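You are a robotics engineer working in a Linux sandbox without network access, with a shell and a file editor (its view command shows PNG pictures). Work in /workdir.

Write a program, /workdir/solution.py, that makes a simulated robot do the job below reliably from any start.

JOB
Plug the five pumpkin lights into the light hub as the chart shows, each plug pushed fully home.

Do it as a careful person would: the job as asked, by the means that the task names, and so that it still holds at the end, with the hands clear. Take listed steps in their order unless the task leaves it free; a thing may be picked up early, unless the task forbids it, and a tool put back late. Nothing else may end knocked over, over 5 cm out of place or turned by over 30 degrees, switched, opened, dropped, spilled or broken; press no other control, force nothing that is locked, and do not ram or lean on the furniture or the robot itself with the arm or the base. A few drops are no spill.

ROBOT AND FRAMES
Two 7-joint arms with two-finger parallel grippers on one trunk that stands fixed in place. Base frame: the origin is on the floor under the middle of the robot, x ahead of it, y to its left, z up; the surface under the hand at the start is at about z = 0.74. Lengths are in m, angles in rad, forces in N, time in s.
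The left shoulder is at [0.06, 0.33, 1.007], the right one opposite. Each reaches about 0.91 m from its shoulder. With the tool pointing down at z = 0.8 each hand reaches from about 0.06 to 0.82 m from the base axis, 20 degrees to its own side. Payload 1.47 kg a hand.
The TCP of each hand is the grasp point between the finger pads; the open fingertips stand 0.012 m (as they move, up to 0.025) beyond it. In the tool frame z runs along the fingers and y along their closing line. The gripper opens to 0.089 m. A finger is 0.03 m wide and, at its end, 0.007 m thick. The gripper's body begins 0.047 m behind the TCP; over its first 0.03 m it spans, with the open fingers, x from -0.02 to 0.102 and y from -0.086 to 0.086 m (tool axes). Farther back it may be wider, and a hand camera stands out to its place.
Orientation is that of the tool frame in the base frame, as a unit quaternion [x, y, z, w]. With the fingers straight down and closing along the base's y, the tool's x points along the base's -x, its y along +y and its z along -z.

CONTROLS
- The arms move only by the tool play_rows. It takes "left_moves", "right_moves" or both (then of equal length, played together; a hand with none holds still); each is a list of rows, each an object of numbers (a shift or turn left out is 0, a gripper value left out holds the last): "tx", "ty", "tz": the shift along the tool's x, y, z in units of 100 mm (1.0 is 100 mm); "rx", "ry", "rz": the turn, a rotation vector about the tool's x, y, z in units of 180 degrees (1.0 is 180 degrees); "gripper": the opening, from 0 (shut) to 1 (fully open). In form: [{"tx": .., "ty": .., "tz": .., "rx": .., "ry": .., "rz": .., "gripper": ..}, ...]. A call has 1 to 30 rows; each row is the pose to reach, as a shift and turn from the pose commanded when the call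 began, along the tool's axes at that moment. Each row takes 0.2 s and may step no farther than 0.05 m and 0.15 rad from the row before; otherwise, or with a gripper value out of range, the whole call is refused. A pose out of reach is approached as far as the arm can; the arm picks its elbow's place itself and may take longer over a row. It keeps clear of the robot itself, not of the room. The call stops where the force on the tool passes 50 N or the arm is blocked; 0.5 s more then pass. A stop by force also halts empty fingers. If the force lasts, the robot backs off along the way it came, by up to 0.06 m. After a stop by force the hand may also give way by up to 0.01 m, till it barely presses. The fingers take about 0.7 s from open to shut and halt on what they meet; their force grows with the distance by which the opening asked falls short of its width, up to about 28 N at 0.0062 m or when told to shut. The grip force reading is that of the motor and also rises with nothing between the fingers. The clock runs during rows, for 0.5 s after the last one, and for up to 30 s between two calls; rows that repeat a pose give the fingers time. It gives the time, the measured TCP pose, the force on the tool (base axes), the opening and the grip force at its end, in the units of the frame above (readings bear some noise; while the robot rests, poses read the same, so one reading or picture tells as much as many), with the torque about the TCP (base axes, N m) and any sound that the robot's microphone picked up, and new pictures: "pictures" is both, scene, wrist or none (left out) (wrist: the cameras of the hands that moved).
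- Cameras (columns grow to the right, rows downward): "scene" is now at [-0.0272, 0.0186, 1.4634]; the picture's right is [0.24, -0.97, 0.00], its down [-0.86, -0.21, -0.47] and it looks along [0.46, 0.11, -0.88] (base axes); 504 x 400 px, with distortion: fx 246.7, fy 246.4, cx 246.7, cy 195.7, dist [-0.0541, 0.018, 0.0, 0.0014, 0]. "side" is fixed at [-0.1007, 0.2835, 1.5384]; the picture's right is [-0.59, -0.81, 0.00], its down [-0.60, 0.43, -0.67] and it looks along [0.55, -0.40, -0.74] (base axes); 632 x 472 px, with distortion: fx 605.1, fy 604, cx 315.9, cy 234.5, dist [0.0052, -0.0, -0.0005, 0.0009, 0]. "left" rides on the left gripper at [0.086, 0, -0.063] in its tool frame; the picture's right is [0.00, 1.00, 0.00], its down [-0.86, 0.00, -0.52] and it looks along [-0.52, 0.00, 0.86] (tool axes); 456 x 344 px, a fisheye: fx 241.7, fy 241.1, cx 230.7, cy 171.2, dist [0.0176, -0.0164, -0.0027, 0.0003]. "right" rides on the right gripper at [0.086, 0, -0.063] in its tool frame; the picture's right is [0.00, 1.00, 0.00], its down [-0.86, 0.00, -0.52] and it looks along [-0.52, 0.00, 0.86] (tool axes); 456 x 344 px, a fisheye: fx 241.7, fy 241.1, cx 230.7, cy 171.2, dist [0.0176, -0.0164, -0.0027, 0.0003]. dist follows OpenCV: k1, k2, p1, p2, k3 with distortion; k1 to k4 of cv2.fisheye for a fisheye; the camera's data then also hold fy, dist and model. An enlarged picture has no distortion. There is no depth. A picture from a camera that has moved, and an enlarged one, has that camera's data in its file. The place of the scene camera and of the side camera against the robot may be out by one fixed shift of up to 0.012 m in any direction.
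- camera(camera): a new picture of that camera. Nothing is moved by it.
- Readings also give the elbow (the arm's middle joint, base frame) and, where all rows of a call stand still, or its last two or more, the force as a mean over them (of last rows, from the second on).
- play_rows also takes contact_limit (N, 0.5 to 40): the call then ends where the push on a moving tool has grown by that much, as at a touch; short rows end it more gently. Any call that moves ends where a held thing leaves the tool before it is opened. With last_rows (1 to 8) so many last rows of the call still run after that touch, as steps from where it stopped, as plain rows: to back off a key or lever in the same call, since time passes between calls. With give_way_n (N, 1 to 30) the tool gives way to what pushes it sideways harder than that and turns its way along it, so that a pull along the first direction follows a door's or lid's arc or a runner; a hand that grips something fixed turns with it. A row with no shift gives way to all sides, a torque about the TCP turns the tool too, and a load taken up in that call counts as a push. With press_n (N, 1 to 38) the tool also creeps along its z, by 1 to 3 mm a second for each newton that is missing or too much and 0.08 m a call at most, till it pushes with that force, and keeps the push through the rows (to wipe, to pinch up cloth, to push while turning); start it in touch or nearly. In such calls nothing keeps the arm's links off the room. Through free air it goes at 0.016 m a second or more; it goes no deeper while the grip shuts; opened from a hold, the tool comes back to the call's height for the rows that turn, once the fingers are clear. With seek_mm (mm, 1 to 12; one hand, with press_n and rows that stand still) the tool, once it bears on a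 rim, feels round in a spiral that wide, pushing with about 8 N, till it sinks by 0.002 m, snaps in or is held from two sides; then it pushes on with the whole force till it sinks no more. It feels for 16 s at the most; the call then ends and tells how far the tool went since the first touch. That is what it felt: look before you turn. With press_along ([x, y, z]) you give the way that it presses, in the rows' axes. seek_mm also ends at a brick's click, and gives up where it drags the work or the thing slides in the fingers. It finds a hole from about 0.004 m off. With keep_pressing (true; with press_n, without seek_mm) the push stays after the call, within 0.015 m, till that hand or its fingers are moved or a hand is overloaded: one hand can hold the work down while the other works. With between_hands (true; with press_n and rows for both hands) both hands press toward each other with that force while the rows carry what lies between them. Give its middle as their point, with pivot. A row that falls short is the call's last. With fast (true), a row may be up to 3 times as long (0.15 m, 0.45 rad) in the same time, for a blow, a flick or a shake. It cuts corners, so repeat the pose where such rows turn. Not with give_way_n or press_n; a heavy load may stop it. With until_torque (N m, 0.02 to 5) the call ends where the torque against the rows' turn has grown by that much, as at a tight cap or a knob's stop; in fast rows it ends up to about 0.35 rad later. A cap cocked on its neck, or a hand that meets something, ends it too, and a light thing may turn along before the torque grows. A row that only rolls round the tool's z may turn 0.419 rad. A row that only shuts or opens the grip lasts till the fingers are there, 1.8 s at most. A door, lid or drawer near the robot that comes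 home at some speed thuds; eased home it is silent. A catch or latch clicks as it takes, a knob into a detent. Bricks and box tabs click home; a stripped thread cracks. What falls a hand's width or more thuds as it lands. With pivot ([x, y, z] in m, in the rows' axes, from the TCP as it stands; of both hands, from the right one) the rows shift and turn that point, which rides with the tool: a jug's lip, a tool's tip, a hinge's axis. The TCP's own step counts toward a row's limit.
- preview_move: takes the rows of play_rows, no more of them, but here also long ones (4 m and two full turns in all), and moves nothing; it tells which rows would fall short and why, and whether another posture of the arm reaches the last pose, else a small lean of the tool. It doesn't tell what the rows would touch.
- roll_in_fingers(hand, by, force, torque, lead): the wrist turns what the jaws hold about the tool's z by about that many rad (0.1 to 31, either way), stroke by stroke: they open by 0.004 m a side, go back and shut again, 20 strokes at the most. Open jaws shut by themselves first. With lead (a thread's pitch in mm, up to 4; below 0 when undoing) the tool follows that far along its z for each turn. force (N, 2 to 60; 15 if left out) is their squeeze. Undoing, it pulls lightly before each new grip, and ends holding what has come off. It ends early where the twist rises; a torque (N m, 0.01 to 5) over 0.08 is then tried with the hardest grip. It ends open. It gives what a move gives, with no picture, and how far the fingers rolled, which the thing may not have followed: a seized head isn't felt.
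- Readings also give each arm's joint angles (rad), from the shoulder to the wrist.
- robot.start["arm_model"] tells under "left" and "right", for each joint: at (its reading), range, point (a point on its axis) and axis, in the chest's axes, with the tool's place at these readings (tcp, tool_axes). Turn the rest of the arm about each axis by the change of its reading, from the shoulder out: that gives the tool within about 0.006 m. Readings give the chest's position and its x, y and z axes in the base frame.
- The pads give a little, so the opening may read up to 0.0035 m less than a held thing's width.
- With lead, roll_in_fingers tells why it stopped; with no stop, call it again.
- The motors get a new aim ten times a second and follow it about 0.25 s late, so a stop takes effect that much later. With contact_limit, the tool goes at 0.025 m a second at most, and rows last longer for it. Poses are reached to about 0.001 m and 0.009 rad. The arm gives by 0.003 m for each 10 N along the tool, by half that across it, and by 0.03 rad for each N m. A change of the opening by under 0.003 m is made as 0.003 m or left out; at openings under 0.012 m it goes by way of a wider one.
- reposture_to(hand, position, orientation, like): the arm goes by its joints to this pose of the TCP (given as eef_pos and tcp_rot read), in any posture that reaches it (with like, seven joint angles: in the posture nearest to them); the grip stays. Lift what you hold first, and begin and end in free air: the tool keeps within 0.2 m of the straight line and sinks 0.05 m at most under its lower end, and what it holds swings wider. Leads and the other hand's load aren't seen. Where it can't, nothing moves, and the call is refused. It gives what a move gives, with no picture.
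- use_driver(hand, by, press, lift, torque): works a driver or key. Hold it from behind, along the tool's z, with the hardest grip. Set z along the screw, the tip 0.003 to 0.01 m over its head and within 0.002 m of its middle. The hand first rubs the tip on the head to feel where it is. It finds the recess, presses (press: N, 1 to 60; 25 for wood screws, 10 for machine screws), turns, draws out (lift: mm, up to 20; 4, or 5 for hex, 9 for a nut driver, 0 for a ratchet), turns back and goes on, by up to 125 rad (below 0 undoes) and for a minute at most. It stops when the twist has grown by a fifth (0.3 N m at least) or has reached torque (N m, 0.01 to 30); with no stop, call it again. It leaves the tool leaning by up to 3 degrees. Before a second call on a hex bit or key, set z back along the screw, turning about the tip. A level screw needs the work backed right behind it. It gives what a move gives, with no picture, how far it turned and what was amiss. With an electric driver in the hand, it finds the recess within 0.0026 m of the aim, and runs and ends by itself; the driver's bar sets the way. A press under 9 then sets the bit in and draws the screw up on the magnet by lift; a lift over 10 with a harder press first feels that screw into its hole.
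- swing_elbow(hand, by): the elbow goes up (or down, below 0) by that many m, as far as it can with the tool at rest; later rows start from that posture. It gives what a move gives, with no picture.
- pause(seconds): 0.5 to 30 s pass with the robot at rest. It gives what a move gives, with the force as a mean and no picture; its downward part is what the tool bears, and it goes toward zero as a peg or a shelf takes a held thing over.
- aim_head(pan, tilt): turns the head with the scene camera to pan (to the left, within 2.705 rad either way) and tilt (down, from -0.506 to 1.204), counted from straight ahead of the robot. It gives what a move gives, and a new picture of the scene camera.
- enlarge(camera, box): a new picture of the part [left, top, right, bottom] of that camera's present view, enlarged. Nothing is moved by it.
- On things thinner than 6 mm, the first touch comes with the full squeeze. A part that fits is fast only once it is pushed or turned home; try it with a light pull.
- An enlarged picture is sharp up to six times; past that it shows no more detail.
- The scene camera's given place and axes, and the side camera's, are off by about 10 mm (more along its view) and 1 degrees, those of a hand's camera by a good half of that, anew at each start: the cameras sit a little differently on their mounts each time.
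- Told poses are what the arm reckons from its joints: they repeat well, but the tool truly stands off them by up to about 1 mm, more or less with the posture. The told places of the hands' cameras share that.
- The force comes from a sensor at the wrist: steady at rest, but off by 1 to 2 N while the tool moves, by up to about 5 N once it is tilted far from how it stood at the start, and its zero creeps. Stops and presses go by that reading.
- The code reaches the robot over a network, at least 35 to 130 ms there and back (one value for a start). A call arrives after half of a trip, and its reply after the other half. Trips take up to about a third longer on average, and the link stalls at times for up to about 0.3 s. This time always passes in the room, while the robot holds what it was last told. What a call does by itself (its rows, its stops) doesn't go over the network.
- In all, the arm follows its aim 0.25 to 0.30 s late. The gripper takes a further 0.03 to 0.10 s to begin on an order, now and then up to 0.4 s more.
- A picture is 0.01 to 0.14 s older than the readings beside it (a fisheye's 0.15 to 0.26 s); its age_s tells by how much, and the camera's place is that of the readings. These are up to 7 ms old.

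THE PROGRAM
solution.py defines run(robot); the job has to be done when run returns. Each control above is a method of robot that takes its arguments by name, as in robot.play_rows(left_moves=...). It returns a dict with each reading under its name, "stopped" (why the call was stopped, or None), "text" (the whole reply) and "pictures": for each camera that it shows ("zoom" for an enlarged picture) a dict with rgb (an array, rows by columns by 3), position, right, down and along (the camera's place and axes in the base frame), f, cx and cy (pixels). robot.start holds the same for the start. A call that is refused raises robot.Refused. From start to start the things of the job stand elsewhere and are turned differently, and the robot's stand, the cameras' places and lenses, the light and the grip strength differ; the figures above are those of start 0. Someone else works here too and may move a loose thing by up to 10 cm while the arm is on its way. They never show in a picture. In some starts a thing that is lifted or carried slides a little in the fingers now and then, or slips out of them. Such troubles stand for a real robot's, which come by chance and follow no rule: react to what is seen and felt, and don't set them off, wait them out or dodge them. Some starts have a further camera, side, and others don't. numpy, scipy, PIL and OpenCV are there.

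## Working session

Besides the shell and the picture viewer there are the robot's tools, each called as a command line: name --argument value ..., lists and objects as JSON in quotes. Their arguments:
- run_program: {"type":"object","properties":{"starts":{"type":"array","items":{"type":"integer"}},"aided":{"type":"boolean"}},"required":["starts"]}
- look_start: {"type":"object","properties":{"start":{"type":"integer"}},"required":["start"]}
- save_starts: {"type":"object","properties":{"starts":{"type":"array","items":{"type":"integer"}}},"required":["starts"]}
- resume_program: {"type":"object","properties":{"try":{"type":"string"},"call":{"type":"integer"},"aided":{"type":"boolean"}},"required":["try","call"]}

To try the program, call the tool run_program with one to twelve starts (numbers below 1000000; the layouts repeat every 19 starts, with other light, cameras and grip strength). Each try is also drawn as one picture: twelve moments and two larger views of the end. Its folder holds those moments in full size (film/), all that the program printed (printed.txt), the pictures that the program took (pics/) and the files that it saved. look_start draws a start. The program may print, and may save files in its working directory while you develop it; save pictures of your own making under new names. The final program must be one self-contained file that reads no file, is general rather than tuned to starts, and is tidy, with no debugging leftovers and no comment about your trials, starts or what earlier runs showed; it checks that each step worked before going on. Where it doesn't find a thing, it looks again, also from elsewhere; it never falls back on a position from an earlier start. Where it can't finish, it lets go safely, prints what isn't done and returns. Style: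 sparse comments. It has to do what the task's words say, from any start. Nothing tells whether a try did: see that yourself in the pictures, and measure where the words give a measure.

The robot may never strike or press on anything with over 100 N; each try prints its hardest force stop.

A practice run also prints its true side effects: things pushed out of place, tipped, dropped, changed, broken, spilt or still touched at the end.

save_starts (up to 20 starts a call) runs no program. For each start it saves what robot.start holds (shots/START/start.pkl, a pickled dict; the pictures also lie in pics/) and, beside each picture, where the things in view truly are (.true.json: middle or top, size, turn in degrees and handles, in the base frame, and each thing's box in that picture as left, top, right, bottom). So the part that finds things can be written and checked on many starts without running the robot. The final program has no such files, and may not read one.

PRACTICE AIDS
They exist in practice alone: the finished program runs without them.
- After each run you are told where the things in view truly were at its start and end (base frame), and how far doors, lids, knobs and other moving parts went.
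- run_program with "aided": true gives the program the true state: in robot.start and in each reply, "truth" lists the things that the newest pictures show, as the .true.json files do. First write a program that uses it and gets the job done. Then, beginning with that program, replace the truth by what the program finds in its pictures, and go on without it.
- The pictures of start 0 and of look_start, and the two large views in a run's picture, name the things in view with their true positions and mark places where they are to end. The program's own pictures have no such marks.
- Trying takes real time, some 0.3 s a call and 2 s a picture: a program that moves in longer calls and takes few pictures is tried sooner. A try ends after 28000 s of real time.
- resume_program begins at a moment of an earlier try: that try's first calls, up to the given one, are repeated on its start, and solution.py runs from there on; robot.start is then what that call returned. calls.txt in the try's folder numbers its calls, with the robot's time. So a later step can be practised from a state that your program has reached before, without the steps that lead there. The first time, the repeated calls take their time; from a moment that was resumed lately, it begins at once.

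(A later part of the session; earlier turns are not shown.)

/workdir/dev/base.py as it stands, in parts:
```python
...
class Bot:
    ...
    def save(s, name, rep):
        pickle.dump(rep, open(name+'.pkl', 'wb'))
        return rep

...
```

View /workdir/dev/v.png

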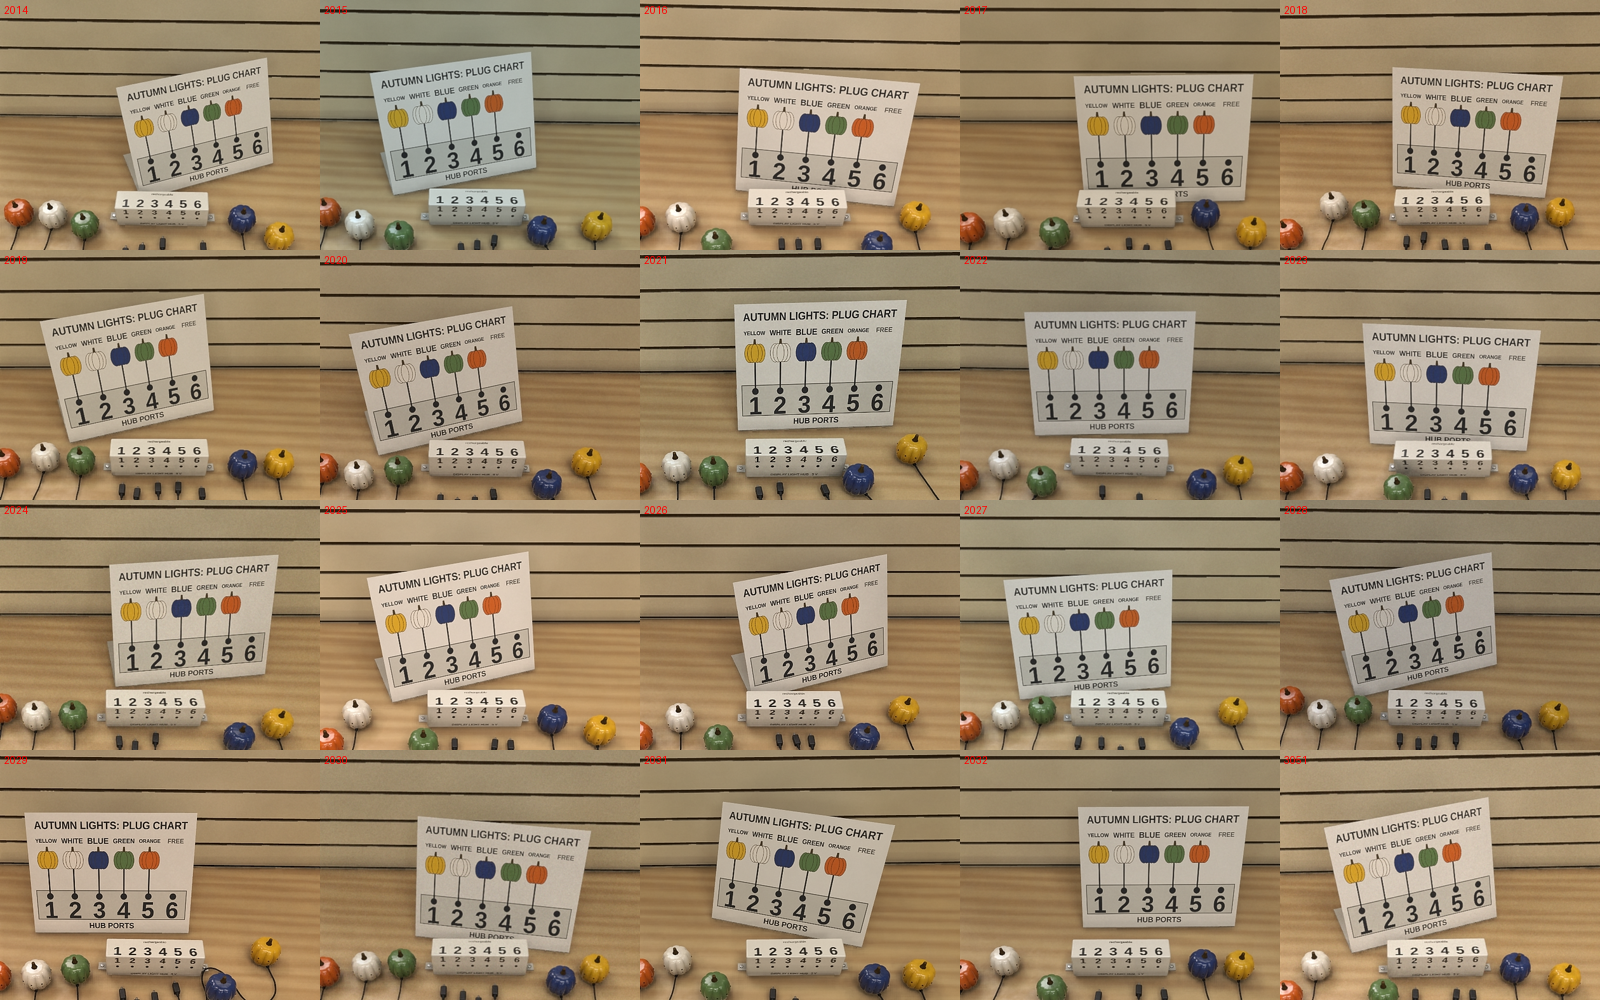

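run_program --starts '[48211,77345,130907,256118,319764,402553,518830,633291,740076,851649,907312,988457]' --aided false

```text
start 48211: the program ran to its end; ended at 297 s after 188 calls; force stops 0; side effects: none; picture: runs/022_start48211/film.png
truly, at the start (base frame, m): orange pumpkin lead middle [0.442, 0.185, 0.742]; orange pumpkin plug middle [0.555, -0.023, 0.747], turned -91.0 degrees; white pumpkin lead middle [0.514, 0.154, 0.742]; white pumpkin plug middle [0.608, 0.02, 0.747], turned -88.0 degrees; green pumpkin lead middle [0.484, 0.193, 0.744]; green pumpkin plug middle [0.505, 0.104, 0.748], turned -124.0 degrees; blue pumpkin lead middle [0.486, -0.162, 0.744]; blue pumpkin plug middle [0.562, -0.107, 0.747], turned -94.0 degrees; yellow pumpkin lead middle [0.49, -0.209, 0.743]; yellow pumpkin plug middle [0.585, -0.07, 0.747], turned -86.0 degrees; green pumpkin light middle [0.62, 0.163, 0.776], turned -118.0 degrees; white pumpkin light middle [0.674, 0.265, 0.776], turned -88.0 degrees; orange pumpkin light middle [0.634, 0.355, 0.776], turned -91.0 degrees; blue pumpkin light middle [0.618, -0.217, 0.776], turned -96.0 degrees
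truly, at the end (base frame, m): orange pumpkin lead middle [0.492, 0.152, 0.746]; orange pumpkin plug middle [0.651, -0.074, 0.778], turned -90.0 degrees; white pumpkin lead middle [0.532, 0.155, 0.747]; white pumpkin plug middle [0.651, 0.034, 0.778], turned -90.0 degrees; green pumpkin lead middle [0.559, 0.066, 0.756]; green pumpkin plug middle [0.651, -0.038, 0.778], turned -90.0 degrees; blue pumpkin lead middle [0.545, -0.094, 0.753]; blue pumpkin plug middle [0.651, -0.002, 0.778], turned -90.0 degrees; yellow pumpkin lead middle [0.547, -0.128, 0.75]; yellow pumpkin plug middle [0.651, 0.07, 0.778], turned -89.0 degrees
All five plugs are home.

start 77345: the program ran to its end; ended at 370 s after 235 calls; force stops 0; side effects: none; picture: runs/022_start77345/film.png
truly, at the start (base frame, m): orange pumpkin lead middle [0.361, 0.126, 0.742]; orange pumpkin plug middle [0.493, -0.071, 0.747], turned -85.0 degrees; white pumpkin lead middle [0.379, 0.108, 0.742]; white pumpkin plug middle [0.471, -0.028, 0.747], turned -89.0 degrees; green pumpkin lead middle [0.434, 0.062, 0.743]; green pumpkin plug middle [0.501, 0.006, 0.747], turned -82.0 degrees; blue pumpkin lead middle [0.368, -0.259, 0.743]; blue pumpkin plug middle [0.393, -0.173, 0.747], turned -60.0 degrees; yellow pumpkin lead middle [0.524, -0.251, 0.743]; yellow pumpkin plug middle [0.522, -0.123, 0.747], turned -82.0 degrees; green pumpkin light middle [0.561, 0.122, 0.776], turned -82.0 degrees; blue pumpkin light middle [0.51, -0.225, 0.776], turned -60.0 degrees; white pumpkin light middle [0.543, 0.216, 0.776], turned -89.0 degrees; orange pumpkin light middle [0.536, 0.313, 0.776], turned -85.0 degrees
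truly, at the end (base frame, m): orange pumpkin lead middle [0.394, 0.102, 0.746]; orange pumpkin plug middle [0.551, -0.124, 0.778], turned -90.0 degrees; white pumpkin lead middle [0.416, 0.104, 0.747]; white pumpkin plug middle [0.551, -0.016, 0.778], turned -90.0 degrees; green pumpkin lead middle [0.47, 0.008, 0.752]; green pumpkin plug middle [0.551, -0.088, 0.778], turned -90.0 degrees; blue pumpkin lead middle [0.442, -0.14, 0.754]; blue pumpkin plug middle [0.551, -0.052, 0.778], turned -90.0 degrees; yellow pumpkin lead middle [0.52, -0.19, 0.754]; yellow pumpkin plug middle [0.551, 0.02, 0.778], turned -90.0 degrees; orange pumpkin light middle [0.536, 0.313, 0.776], turned -85.0 degrees
All five plugs are home.

start 130907: the program ran to its end; ended at 292 s after 190 calls; force stops 0; side effects: none; picture: runs/022_start130907/film.png
truly, at the start (base frame, m): orange pumpkin lead middle [0.408, 0.191, 0.742]; orange pumpkin plug middle [0.521, -0.017, 0.747], turned -91.0 degrees; white pumpkin lead middle [0.453, 0.159, 0.742]; white pumpkin plug middle [0.54, 0.021, 0.747], turned -91.0 degrees; green pumpkin lead middle [0.496, 0.132, 0.743]; green pumpkin plug middle [0.556, 0.068, 0.747], turned -90.0 degrees; blue pumpkin lead middle [0.437, -0.18, 0.744]; blue pumpkin plug middle [0.502, -0.115, 0.747], turned -85.0 degrees; yellow pumpkin lead middle [0.451, -0.188, 0.743]; yellow pumpkin plug middle [0.559, -0.058, 0.747], turned -92.0 degrees; blue pumpkin light middle [0.577, -0.218, 0.776], turned -89.0 degrees; yellow pumpkin light middle [0.617, -0.307, 0.776], turned -94.0 degrees; white pumpkin light middle [0.62, 0.262, 0.776], turned -91.0 degrees; green pumpkin light middle [0.63, 0.175, 0.776], turned -90.0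 degrees; orange pumpkin light middle [0.6, 0.361, 0.776], turned -91.0 degrees
truly, at the end (base frame, m): orange pumpkin lead middle [0.455, 0.163, 0.745]; orange pumpkin plug middle [0.6, -0.074, 0.778], turned -90.0 degrees; white pumpkin lead middle [0.48, 0.16, 0.747]; white pumpkin plug middle [0.6, 0.034, 0.778], turned -91.0 degrees; green pumpkin lead middle [0.53, 0.067, 0.757]; green pumpkin plug middle [0.601, -0.038, 0.778], turned -91.0 degrees; blue pumpkin lead middle [0.5, -0.1, 0.753]; blue pumpkin plug middle [0.6, -0.002, 0.779], turned -91.0 degrees; yellow pumpkin lead middle [0.494, -0.117, 0.749]; yellow pumpkin plug middle [0.601, 0.07, 0.778], turned -90.0 degrees
All five plugs are home.

start 256118: the program ran to its end; ended at 335 s after 223 calls; force stops 0; side effects: none; picture: runs/022_start256118/film.png
truly, at the start (base frame, m): orange pumpkin lead middle [0.36, 0.089, 0.742]; orange pumpkin plug middle [0.474, -0.117, 0.747], turned -92.0 degrees; white pumpkin lead middle [0.424, 0.08, 0.743]; white pumpkin plug middle [0.503, -0.065, 0.747], turned -95.0 degrees; green pumpkin lead middle [0.379, 0.075, 0.743]; green pumpkin plug middle [0.426, -0.002, 0.748], turned -107.0 degrees; blue pumpkin lead middle [0.387, -0.316, 0.743]; blue pumpkin plug middle [0.427, -0.236, 0.747], turned -70.0 degrees; yellow pumpkin lead middle [0.36, -0.332, 0.742]; yellow pumpkin plug middle [0.441, -0.184, 0.747], turned -83.0 degrees; green pumpkin light middle [0.512, 0.072, 0.776], turned -109.0 degrees; white pumpkin light middle [0.597, 0.171, 0.776], turned -95.0 degrees; orange pumpkin light middle [0.556, 0.26, 0.776], turned -91.0 degrees; blue pumpkin light middle [0.532, -0.308, 0.776], turned -70.0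 degrees; yellow pumpkin light middle [0.545, -0.418, 0.776], turned -83.0 degrees
truly, at the end (base frame, m): orange pumpkin lead middle [0.403, 0.044, 0.746]; orange pumpkin plug middle [0.551, -0.174, 0.778], turned -90.0 degrees; white pumpkin lead middle [0.452, 0.057, 0.748]; white pumpkin plug middle [0.551, -0.066, 0.778], turned -90.0 degrees; green pumpkin lead middle [0.454, -0.033, 0.754]; green pumpkin plug middle [0.551, -0.138, 0.778], turned -90.0 degrees; blue pumpkin lead middle [0.455, -0.206, 0.752]; blue pumpkin plug middle [0.551, -0.102, 0.778], turned -90.0 degrees; yellow pumpkin lead middle [0.439, -0.219, 0.749]; yellow pumpkin plug middle [0.551, -0.03, 0.778], turned -89.0 degrees; yellow pumpkin light middle [0.545, -0.418, 0.776], turned -83.0 degrees; blue pumpkin light middle [0.532, -0.308, 0.776], turned -70.0 degrees
All five plugs are home.

start 319764: the program ran to its end; ended at 331 s after 204 calls; force stops 0; side effects: none; picture: runs/022_start319764/film.png
truly, at the start (base frame, m): orange pumpkin lead middle [0.407, 0.129, 0.742]; orange pumpkin plug middle [0.527, -0.075, 0.747], turned -89.0 degrees; white pumpkin lead middle [0.465, 0.108, 0.742]; white pumpkin plug middle [0.556, -0.028, 0.747], turned -90.0 degrees; green pumpkin lead middle [0.509, 0.102, 0.743]; green pumpkin plug middle [0.558, 0.029, 0.747], turned -99.0 degrees; blue pumpkin lead middle [0.425, -0.232, 0.745]; blue pumpkin plug middle [0.465, -0.152, 0.748], turned -73.0 degrees; yellow pumpkin lead middle [0.465, -0.271, 0.742]; yellow pumpkin plug middle [0.553, -0.127, 0.747], turned -86.0 degrees; blue pumpkin light middle [0.574, -0.23, 0.776], turned -73.0 degrees; green pumpkin light middle [0.648, 0.124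, 0.776], turned -99.0 degrees; white pumpkin light middle [0.63, 0.215, 0.776], turned -90.0 degrees; yellow pumpkin light middle [0.645, -0.367, 0.776], turned -86.0 degrees; orange pumpkin light middle [0.592, 0.306, 0.776], turned -89.0 degrees
truly, at the end (base frame, m): orange pumpkin lead middle [0.447, 0.102, 0.747]; orange pumpkin plug middle [0.601, -0.124, 0.778], turned -90.0 degrees; white pumpkin lead middle [0.486, 0.11, 0.747]; white pumpkin plug middle [0.601, -0.016, 0.778], turned -90.0 degrees; green pumpkin lead middle [0.542, 0.022, 0.755]; green pumpkin plug middle [0.601, -0.088, 0.778], turned -90.0 degrees; blue pumpkin lead middle [0.495, -0.139, 0.754]; blue pumpkin plug middle [0.6, -0.052, 0.778], turned -90.0 degrees; yellow pumpkin lead middle [0.511, -0.18, 0.748]; yellow pumpkin plug middle [0.601, 0.02, 0.778], turned -90.0 degrees
All five plugs are home.

start 402553: the program ran to its end; ended at 302 s after 194 calls; force stops 0; side effects: none; picture: runs/022_start402553/film.png
truly, at the start (base frame, m): orange pumpkin lead middle [0.341, 0.234, 0.742]; orange pumpkin plug middle [0.455, 0.026, 0.747], turned -90.0 degrees; white pumpkin lead middle [0.356, 0.221, 0.742]; white pumpkin plug middle [0.435, 0.078, 0.747], turned -94.0 degrees; green pumpkin lead middle [0.364, 0.181, 0.743]; green pumpkin plug middle [0.425, 0.118, 0.747], turned -89.0 degrees; blue pumpkin lead middle [0.382, -0.14, 0.743]; blue pumpkin plug middle [0.444, -0.076, 0.747], turned -88.0 degrees; yellow pumpkin lead middle [0.297, -0.154, 0.741]; yellow pumpkin plug middle [0.398, -0.018, 0.747], turned -91.0 degrees; green pumpkin light middle [0.497, 0.226, 0.776], turned -89.0 degrees; white pumpkin light middle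 [0.528, 0.315, 0.776], turned -94.0 degrees; orange pumpkin light middle [0.532, 0.405, 0.776], turned -90.0 degrees; blue pumpkin light middle [0.523, -0.177, 0.776], turned -88.0 degrees; yellow pumpkin light middle [0.469, -0.264, 0.776], turned -91.0 degrees; plug chart middle [0.768, -0.069, 0.873], turned -69.0 degrees
truly, at the end (base frame, m): orange pumpkin lead middle [0.366, 0.205, 0.746]; orange pumpkin plug middle [0.501, -0.024, 0.778], turned -90.0 degrees; white pumpkin lead middle [0.384, 0.203, 0.747]; white pumpkin plug middle [0.501, 0.084, 0.778], turned -90.0 degrees; green pumpkin lead middle [0.415, 0.112, 0.755]; green pumpkin plug middle [0.501, 0.012, 0.778], turned -90.0 degrees; blue pumpkin lead middle [0.424, -0.061, 0.754]; blue pumpkin plug middle [0.501, 0.048, 0.778], turned -90.0 degrees; yellow pumpkin lead middle [0.373, -0.066, 0.748]; yellow pumpkin plug middle [0.501, 0.12, 0.778], turned -89.0 degrees; orange pumpkin light middle [0.532, 0.405, 0.776], turned -90.0 degrees; white pumpkin light middle [0.528, 0.315, 0.776], turned -94.0 degrees; yellow pumpkin light middle [0.469, -0.264, 0.776], turned -91.0 degrees
All five plugs are home.

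start 518830: the program ran to its end; ended at 292 s after 188 calls; force stops 0; side effects: none; picture: runs/022_start518830/film.png
truly, at the start (base frame, m): orange pumpkin lead middle [0.408, 0.191, 0.742]; orange pumpkin plug middle [0.521, -0.017, 0.747], turned -91.0 degrees; white pumpkin lead middle [0.453, 0.159, 0.742]; white pumpkin plug middle [0.54, 0.021, 0.747], turned -91.0 degrees; green pumpkin lead middle [0.496, 0.132, 0.743]; green pumpkin plug middle [0.556, 0.068, 0.747], turned -90.0 degrees; blue pumpkin lead middle [0.437, -0.18, 0.744]; blue pumpkin plug middle [0.502, -0.115, 0.747], turned -85.0 degrees; yellow pumpkin lead middle [0.451, -0.188, 0.743]; yellow pumpkin plug middle [0.559, -0.058, 0.747], turned -92.0 degrees; blue pumpkin light middle [0.577, -0.218, 0.776], turned -89.0 degrees; green pumpkin light middle [0.63, 0.175, 0.776], turned -90.0 degrees; white pumpkin light middle [0.62, 0.262, 0.776], turned -91.0 degrees; yellow pumpkin light middle [0.617, -0.307, 0.776], turned -94.0 degrees; orange pumpkin light middle [0.6, 0.361, 0.776], turned -91.0 degrees
truly, at the end (base frame, m): orange pumpkin lead middle [0.455, 0.162, 0.746]; orange pumpkin plug middle [0.601, -0.074, 0.778], turned -90.0 degrees; white pumpkin lead middle [0.48, 0.159, 0.747]; white pumpkin plug middle [0.601, 0.034, 0.778], turned -90.0 degrees; green pumpkin lead middle [0.53, 0.067, 0.757]; green pumpkin plug middle [0.601, -0.038, 0.778], turned -90.0 degrees; blue pumpkin lead middle [0.5, -0.1, 0.754]; blue pumpkin plug middle [0.6, -0.002, 0.779], turned -90.0 degrees; yellow pumpkin lead middle [0.494, -0.118, 0.749]; yellow pumpkin plug middle [0.601, 0.07, 0.778], turned -89.0 degrees
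All five plugs are home.

start 633291: the program ran to its end; ended at 353 s after 221 calls; force stops 0; side effects: none; picture: runs/022_start633291/film.png
truly, at the start (base frame, m): orange pumpkin lead middle [0.375, 0.125, 0.742]; orange pumpkin plug middle [0.503, -0.074, 0.747], turned -87.0 degrees; white pumpkin lead middle [0.408, 0.099, 0.742]; white pumpkin plug middle [0.504, -0.034, 0.747], turned -88.0 degrees; green pumpkin lead middle [0.352, 0.087, 0.745]; green pumpkin plug middle [0.407, 0.017, 0.748], turned -96.0 degrees; blue pumpkin lead middle [0.353, -0.197, 0.744]; blue pumpkin plug middle [0.425, -0.144, 0.748], turned -97.0 degrees; yellow pumpkin lead middle [0.407, -0.256, 0.742]; yellow pumpkin plug middle [0.506, -0.12, 0.747], turned -90.0 degrees; green pumpkin light middle [0.49, 0.117, 0.776], turned -94.0 degrees; blue pumpkin light middle [0.487, -0.254, 0.776], turned -97.0 degrees; white pumpkin light middle [0.568, 0.212, 0.776], turned -88.0 degrees; orange pumpkin light middle [0.554, 0.309, 0.776], turned -87.0 degrees; yellow pumpkin light middle [0.58, -0.365, 0.776], turned -90.0 degrees; plug chart middle [0.753, -0.132, 0.873], turned -97.0 degrees
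truly, at the end (base frame, m): orange pumpkin lead middle [0.402, 0.108, 0.746]; orange pumpkin plug middle [0.551, -0.124, 0.778], turned -90.0 degrees; white pumpkin lead middle [0.428, 0.104, 0.747]; white pumpkin plug middle [0.551, -0.016, 0.778], turned -90.0 degrees; green pumpkin lead middle [0.441, 0.002, 0.755]; green pumpkin plug middle [0.55, -0.088, 0.778], turned -90.0 degrees; blue pumpkin lead middle [0.43, -0.133, 0.753]; blue pumpkin plug middle [0.551, -0.052, 0.778], turned -90.0 degrees; yellow pumpkin lead middle [0.45, -0.177, 0.749]; yellow pumpkin plug middle [0.551, 0.02, 0.778], turned -89.0 degrees; yellow pumpkin light middle [0.58, -0.365, 0.776], turned -90.0 degrees
All five plugs are home.

start 740076: the program ran to its end; ended at 330 s after 207 calls; force stops 0; side effects: none; picture: runs/022_start740076/film.png
truly, at the start (base frame, m): orange pumpkin lead middle [0.486, 0.098, 0.731]; orange pumpkin plug middle [0.586, -0.115, 0.747], turned -94.0 degrees; white pumpkin lead middle [0.57, 0.045, 0.742]; white pumpkin plug middle [0.672, -0.084, 0.747], turned -88.0 degrees; green pumpkin lead middle [0.586, 0.019, 0.743]; green pumpkin plug middle [0.659, -0.034, 0.747], turned -81.0 degrees; blue pumpkin lead middle [0.539, -0.305, 0.743]; blue pumpkin plug middle [0.561, -0.218, 0.747], turned -58.0 degrees; yellow pumpkin lead middle [0.589, -0.354, 0.743]; yellow pumpkin plug middle [0.664, -0.189, 0.747], turned -79.0 degrees; blue pumpkin light middle [0.68, -0.266, 0.776], turned -58.0 degrees; yellow pumpkin light middle [0.784, -0.416, 0.776], turned -79.0 degrees
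truly, at the end (base frame, m): orange pumpkin lead middle [0.548, 0.057, 0.746]; orange pumpkin plug middle [0.701, -0.174, 0.778], turned -90.0 degrees; white pumpkin lead middle [0.583, 0.05, 0.747]; white pumpkin plug middle [0.701, -0.066, 0.778], turned -90.0 degrees; green pumpkin lead middle [0.62, -0.038, 0.753]; green pumpkin plug middle [0.701, -0.138, 0.778], turned -90.0 degrees; blue pumpkin lead middle [0.6, -0.194, 0.753]; blue pumpkin plug middle [0.701, -0.102, 0.778], turned -90.0 degrees; yellow pumpkin lead middle [0.631, -0.239, 0.751]; yellow pumpkin plug middle [0.701, -0.03, 0.778], turned -90.0 degrees
All five plugs are home.

start 851649: the program ran to its end; ended at 353 s after 221 calls; force stops 0; side effects: none; picture: runs/022_start851649/film.png
truly, at the start (base frame, m): orange pumpkin lead middle [0.365, 0.051, 0.743]; orange pumpkin plug middle [0.518, -0.126, 0.747], turned -79.0 degrees; white pumpkin lead middle [0.418, 0.045, 0.743]; white pumpkin plug middle [0.518, -0.084, 0.747], turned -86.0 degrees; green pumpkin lead middle [0.375, 0.028, 0.744]; green pumpkin plug middle [0.439, -0.029, 0.748], turned -87.0 degrees; blue pumpkin lead middle [0.365, -0.27, 0.744]; blue pumpkin plug middle [0.418, -0.198, 0.748], turned -80.0 degrees; yellow pumpkin lead middle [0.421, -0.303, 0.742]; yellow pumpkin plug middle [0.515, -0.163, 0.747], turned -88.0 degrees; blue pumpkin light middle [0.51, -0.286, 0.776], turned -79.0 degrees; yellow pumpkin light middle [0.598, -0.405, 0.776], turned -88.0 degrees; green pumpkin light middle [0.506, 0.064, 0.776], turned -95.0 degrees; white pumpkin light middle [0.574, 0.164, 0.776], turned -86.0 degrees; orange pumpkin light middle [0.516, 0.26, 0.776], turned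 -79.0 degrees; plug chart middle [0.812, -0.187, 0.873], turned -71.0 degrees
truly, at the end (base frame, m): orange pumpkin lead middle [0.396, 0.048, 0.746]; orange pumpkin plug middle [0.551, -0.174, 0.778], turned -90.0 degrees; white pumpkin lead middle [0.435, 0.047, 0.748]; white pumpkin plug middle [0.551, -0.066, 0.778], turned -90.0 degrees; green pumpkin lead middle [0.445, -0.044, 0.753]; green pumpkin plug middle [0.551, -0.138, 0.778], turned -90.0 degrees; blue pumpkin lead middle [0.439, -0.187, 0.755]; blue pumpkin plug middle [0.551, -0.102, 0.778], turned -90.0 degrees; yellow pumpkin lead middle [0.458, -0.229, 0.749]; yellow pumpkin plug middle [0.551, -0.03, 0.778], turned -89.0 degrees; blue pumpkin light middle [0.51, -0.286, 0.776], turned -79.0 degrees; yellow pumpkin light middle [0.598, -0.405, 0.776], turned -88.0 degrees
All five plugs are home.

start 907312: the program ran to its end; ended at 301 s after 200 calls; force stops 0; side effects: none; picture: runs/022_start907312/film.png
truly, at the start (base frame, m): orange pumpkin lead middle [0.449, 0.185, 0.742]; orange pumpkin plug middle [0.57, -0.018, 0.747], turned -88.0 degrees; white pumpkin lead middle [0.479, 0.178, 0.742]; white pumpkin plug middle [0.553, 0.033, 0.747], turned -97.0 degrees; green pumpkin lead middle [0.507, 0.134, 0.743]; green pumpkin plug middle [0.565, 0.069, 0.747], turned -92.0 degrees; blue pumpkin lead middle [0.49, -0.186, 0.743]; blue pumpkin plug middle [0.554, -0.123, 0.747], turned -89.0 degrees; yellow pumpkin lead middle [0.467, -0.199, 0.742]; yellow pumpkin plug middle [0.573, -0.067, 0.747], turned -93.0 degrees; green pumpkin light middle [0.642, 0.174, 0.776], turned -92.0 degrees; white pumpkin light middle [0.654, 0.266, 0.776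], turned -97.0 degrees; orange pumpkin light middle [0.634, 0.363, 0.776], turned -88.0 degrees; blue pumpkin light middle [0.63, -0.226, 0.776], turned -89.0 degrees
truly, at the end (base frame, m): orange pumpkin lead middle [0.472, 0.166, 0.746]; orange pumpkin plug middle [0.601, -0.074, 0.778], turned -90.0 degrees; white pumpkin lead middle [0.5, 0.17, 0.747]; white pumpkin plug middle [0.601, 0.034, 0.778], turned -90.0 degrees; green pumpkin lead middle [0.537, 0.069, 0.758]; green pumpkin plug middle [0.601, -0.038, 0.778], turned -90.0 degrees; blue pumpkin lead middle [0.527, -0.111, 0.752]; blue pumpkin plug middle [0.601, -0.002, 0.778], turned -90.0 degrees; yellow pumpkin lead middle [0.504, -0.117, 0.748]; yellow pumpkin plug middle [0.601, 0.07, 0.778], turned -90.0 degrees
All five plugs are home.

start 988457: the program ran to its end; ended at 356 s after 230 calls; force stops 0; side effects: none; picture: runs/022_start988457/film.png
truly, at the start (base frame, m): orange pumpkin lead middle [0.484, 0.139, 0.743]; orange pumpkin plug middle [0.592, -0.071, 0.747], turned -93.0 degrees; white pumpkin lead middle [0.483, 0.096, 0.745]; white pumpkin plug middle [0.582, -0.032, 0.747], turned -86.0 degrees; green pumpkin lead middle [0.476, 0.06, 0.744]; green pumpkin plug middle [0.542, 0.002, 0.747], turned -84.0 degrees; blue pumpkin lead middle [0.477, -0.235, 0.745]; blue pumpkin plug middle [0.513, -0.154, 0.748], turned -71.0 degrees; yellow pumpkin lead middle [0.49, -0.233, 0.742]; yellow pumpkin plug middle [0.609, -0.114, 0.747], turned -99.0 degrees; blue pumpkin light middle [0.626, -0.228, 0.776], turned -72.0 degrees; yellow pumpkin light middle [0.643, -0.368, 0.776], turned -99.0 degrees; green pumpkin light middle [0.605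, 0.116, 0.776], turned -84.0 degrees; white pumpkin light middle [0.64, 0.216, 0.776], turned -86.0 degrees
truly, at the end (base frame, m): orange pumpkin lead middle [0.522, 0.097, 0.747]; orange pumpkin plug middle [0.651, -0.124, 0.778], turned -90.0 degrees; white pumpkin lead middle [0.524, 0.081, 0.749]; white pumpkin plug middle [0.651, -0.016, 0.778], turned -90.0 degrees; green pumpkin lead middle [0.543, 0.003, 0.753]; green pumpkin plug middle [0.651, -0.088, 0.778], turned -90.0 degrees; blue pumpkin lead middle [0.546, -0.138, 0.755]; blue pumpkin plug middle [0.651, -0.052, 0.778], turned -90.0 degrees; yellow pumpkin lead middle [0.532, -0.171, 0.749]; yellow pumpkin plug middle [0.651, 0.02, 0.778], turned -89.0 degrees
All five plugs are home.
```

```bash
cd /workdir && cat src/[a-y]_*.py | cmp - solution.py && echo "clean build" ; grep -nE "open\(|pickle|truth|imwrite|debug|import os" solution.py; cat runs/02[012]_*/printed.txt | sort | uniq -c; sed -n 1,40p dev/pumpk.py; ls runs/022_start48211 runs/022_start48211/film
```

```text
clean build
     32 All five plugs are home.
from lib import *
for r in sys.argv[1:]:
    S=run_states(r)
    if len(S)<2: continue
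    a,b=S[0]['truth'],S[-1]['truth']
    print(r,' '.join(f"{c[0]}:{1000*apart(a[k]['centre'],b[k]['centre']):.0f}mm/{b[k]['yaw']-a[k]['yaw']:.0f}" for c in COLOURS for k in [c+' pumpkin light'] if k in a and (apart(a[k]['centre'],b[k]['centre'])>0.002 or abs(b[k]['yaw']-a[k]['yaw'])>2)))
runs/022_start48211:
calls.txt
film
film.png
pics
printed.txt
solution.py

runs/022_start48211/film:
00_0s.png
01_15s.png
02_30s.png
03_50s.png
04_78s.png
05_94s.png
06_121s.png
07_150s.png
08_186s.png
09_220s.png
10_262s.png
11_297s.png
```

```bash
cd /workdir && sed -n 20,24p runs/020_start2023/calls.txt | cut -c1-220; for r in runs/02[012]_*; do n=$(grep -c "0\.719" $r/calls.txt); [ $n -gt 0 ] && echo $r $n; done; cd dev && python3 pumpk.py $(ls ../runs | grep -E "^01[56]_") 2>&1 | awk 'NF>1' | head
```

```text
20 29.7 s enlarge
21 31.6 s play_rows
22 32.7 s pause
23 32.8 s enlarge
24 34.4 s play_rows
015_start28 g:41mm/0
015_start30 g:9mm/1
016_start999 g:9mm/1
```

```bash
cd /workdir && python3 - <<'E'
import glob
from PIL import Image
runs=['020_start2023','021_start2025','021_start3051']
M=Image.new('RGB',(1500,1000))
for i,r in enumerate(runs):
    f=sorted(glob.glob(f'runs/{r}/film/*.png'))
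    for j,p in enumerate((f[1],f[-1])):
        im=Image.open(p).convert('RGB'); w,h=im.size
        M.paste(im.crop((int(w*.22),int(h*.2),int(w*.8),int(h*.68))).resize((500,330)),(500*i,335*j))
M.crop((0,0,1500,670)).save('dev/v.png')
E
```

```text
(no output)
```

View /workdir/dev/v.png

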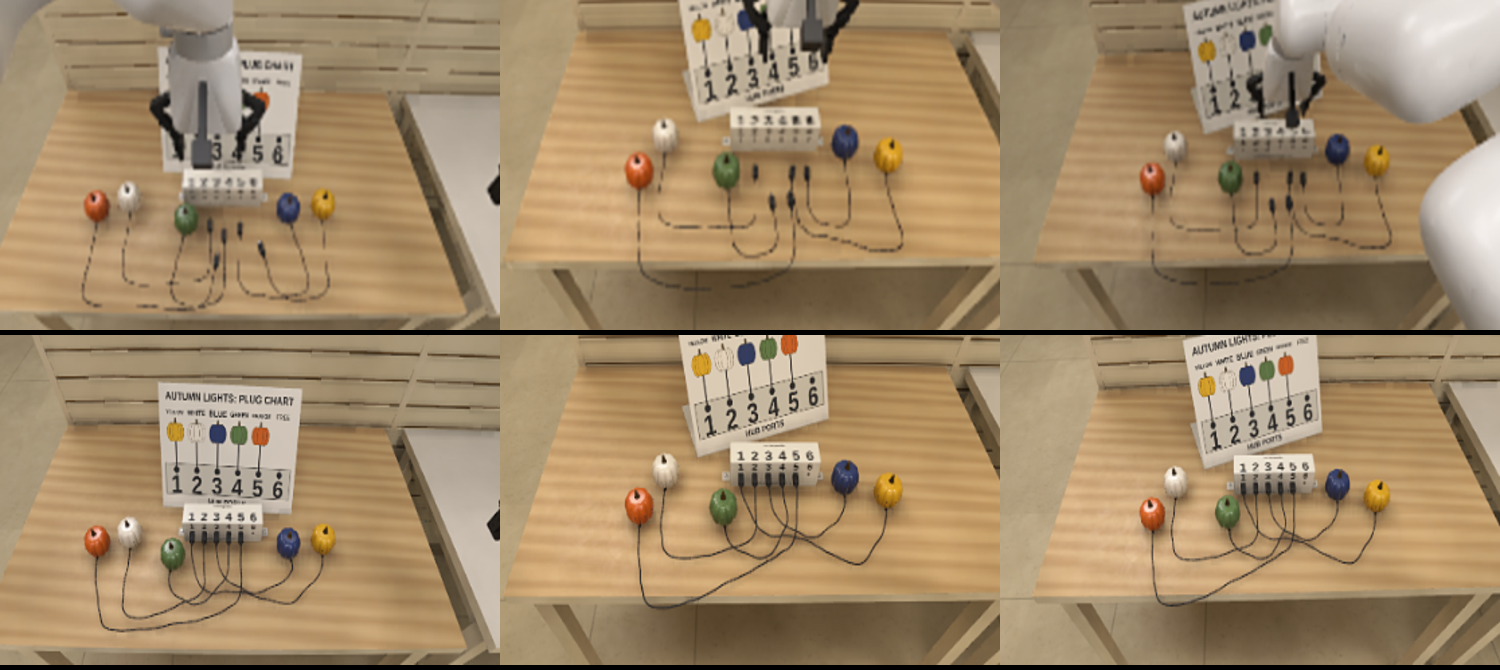

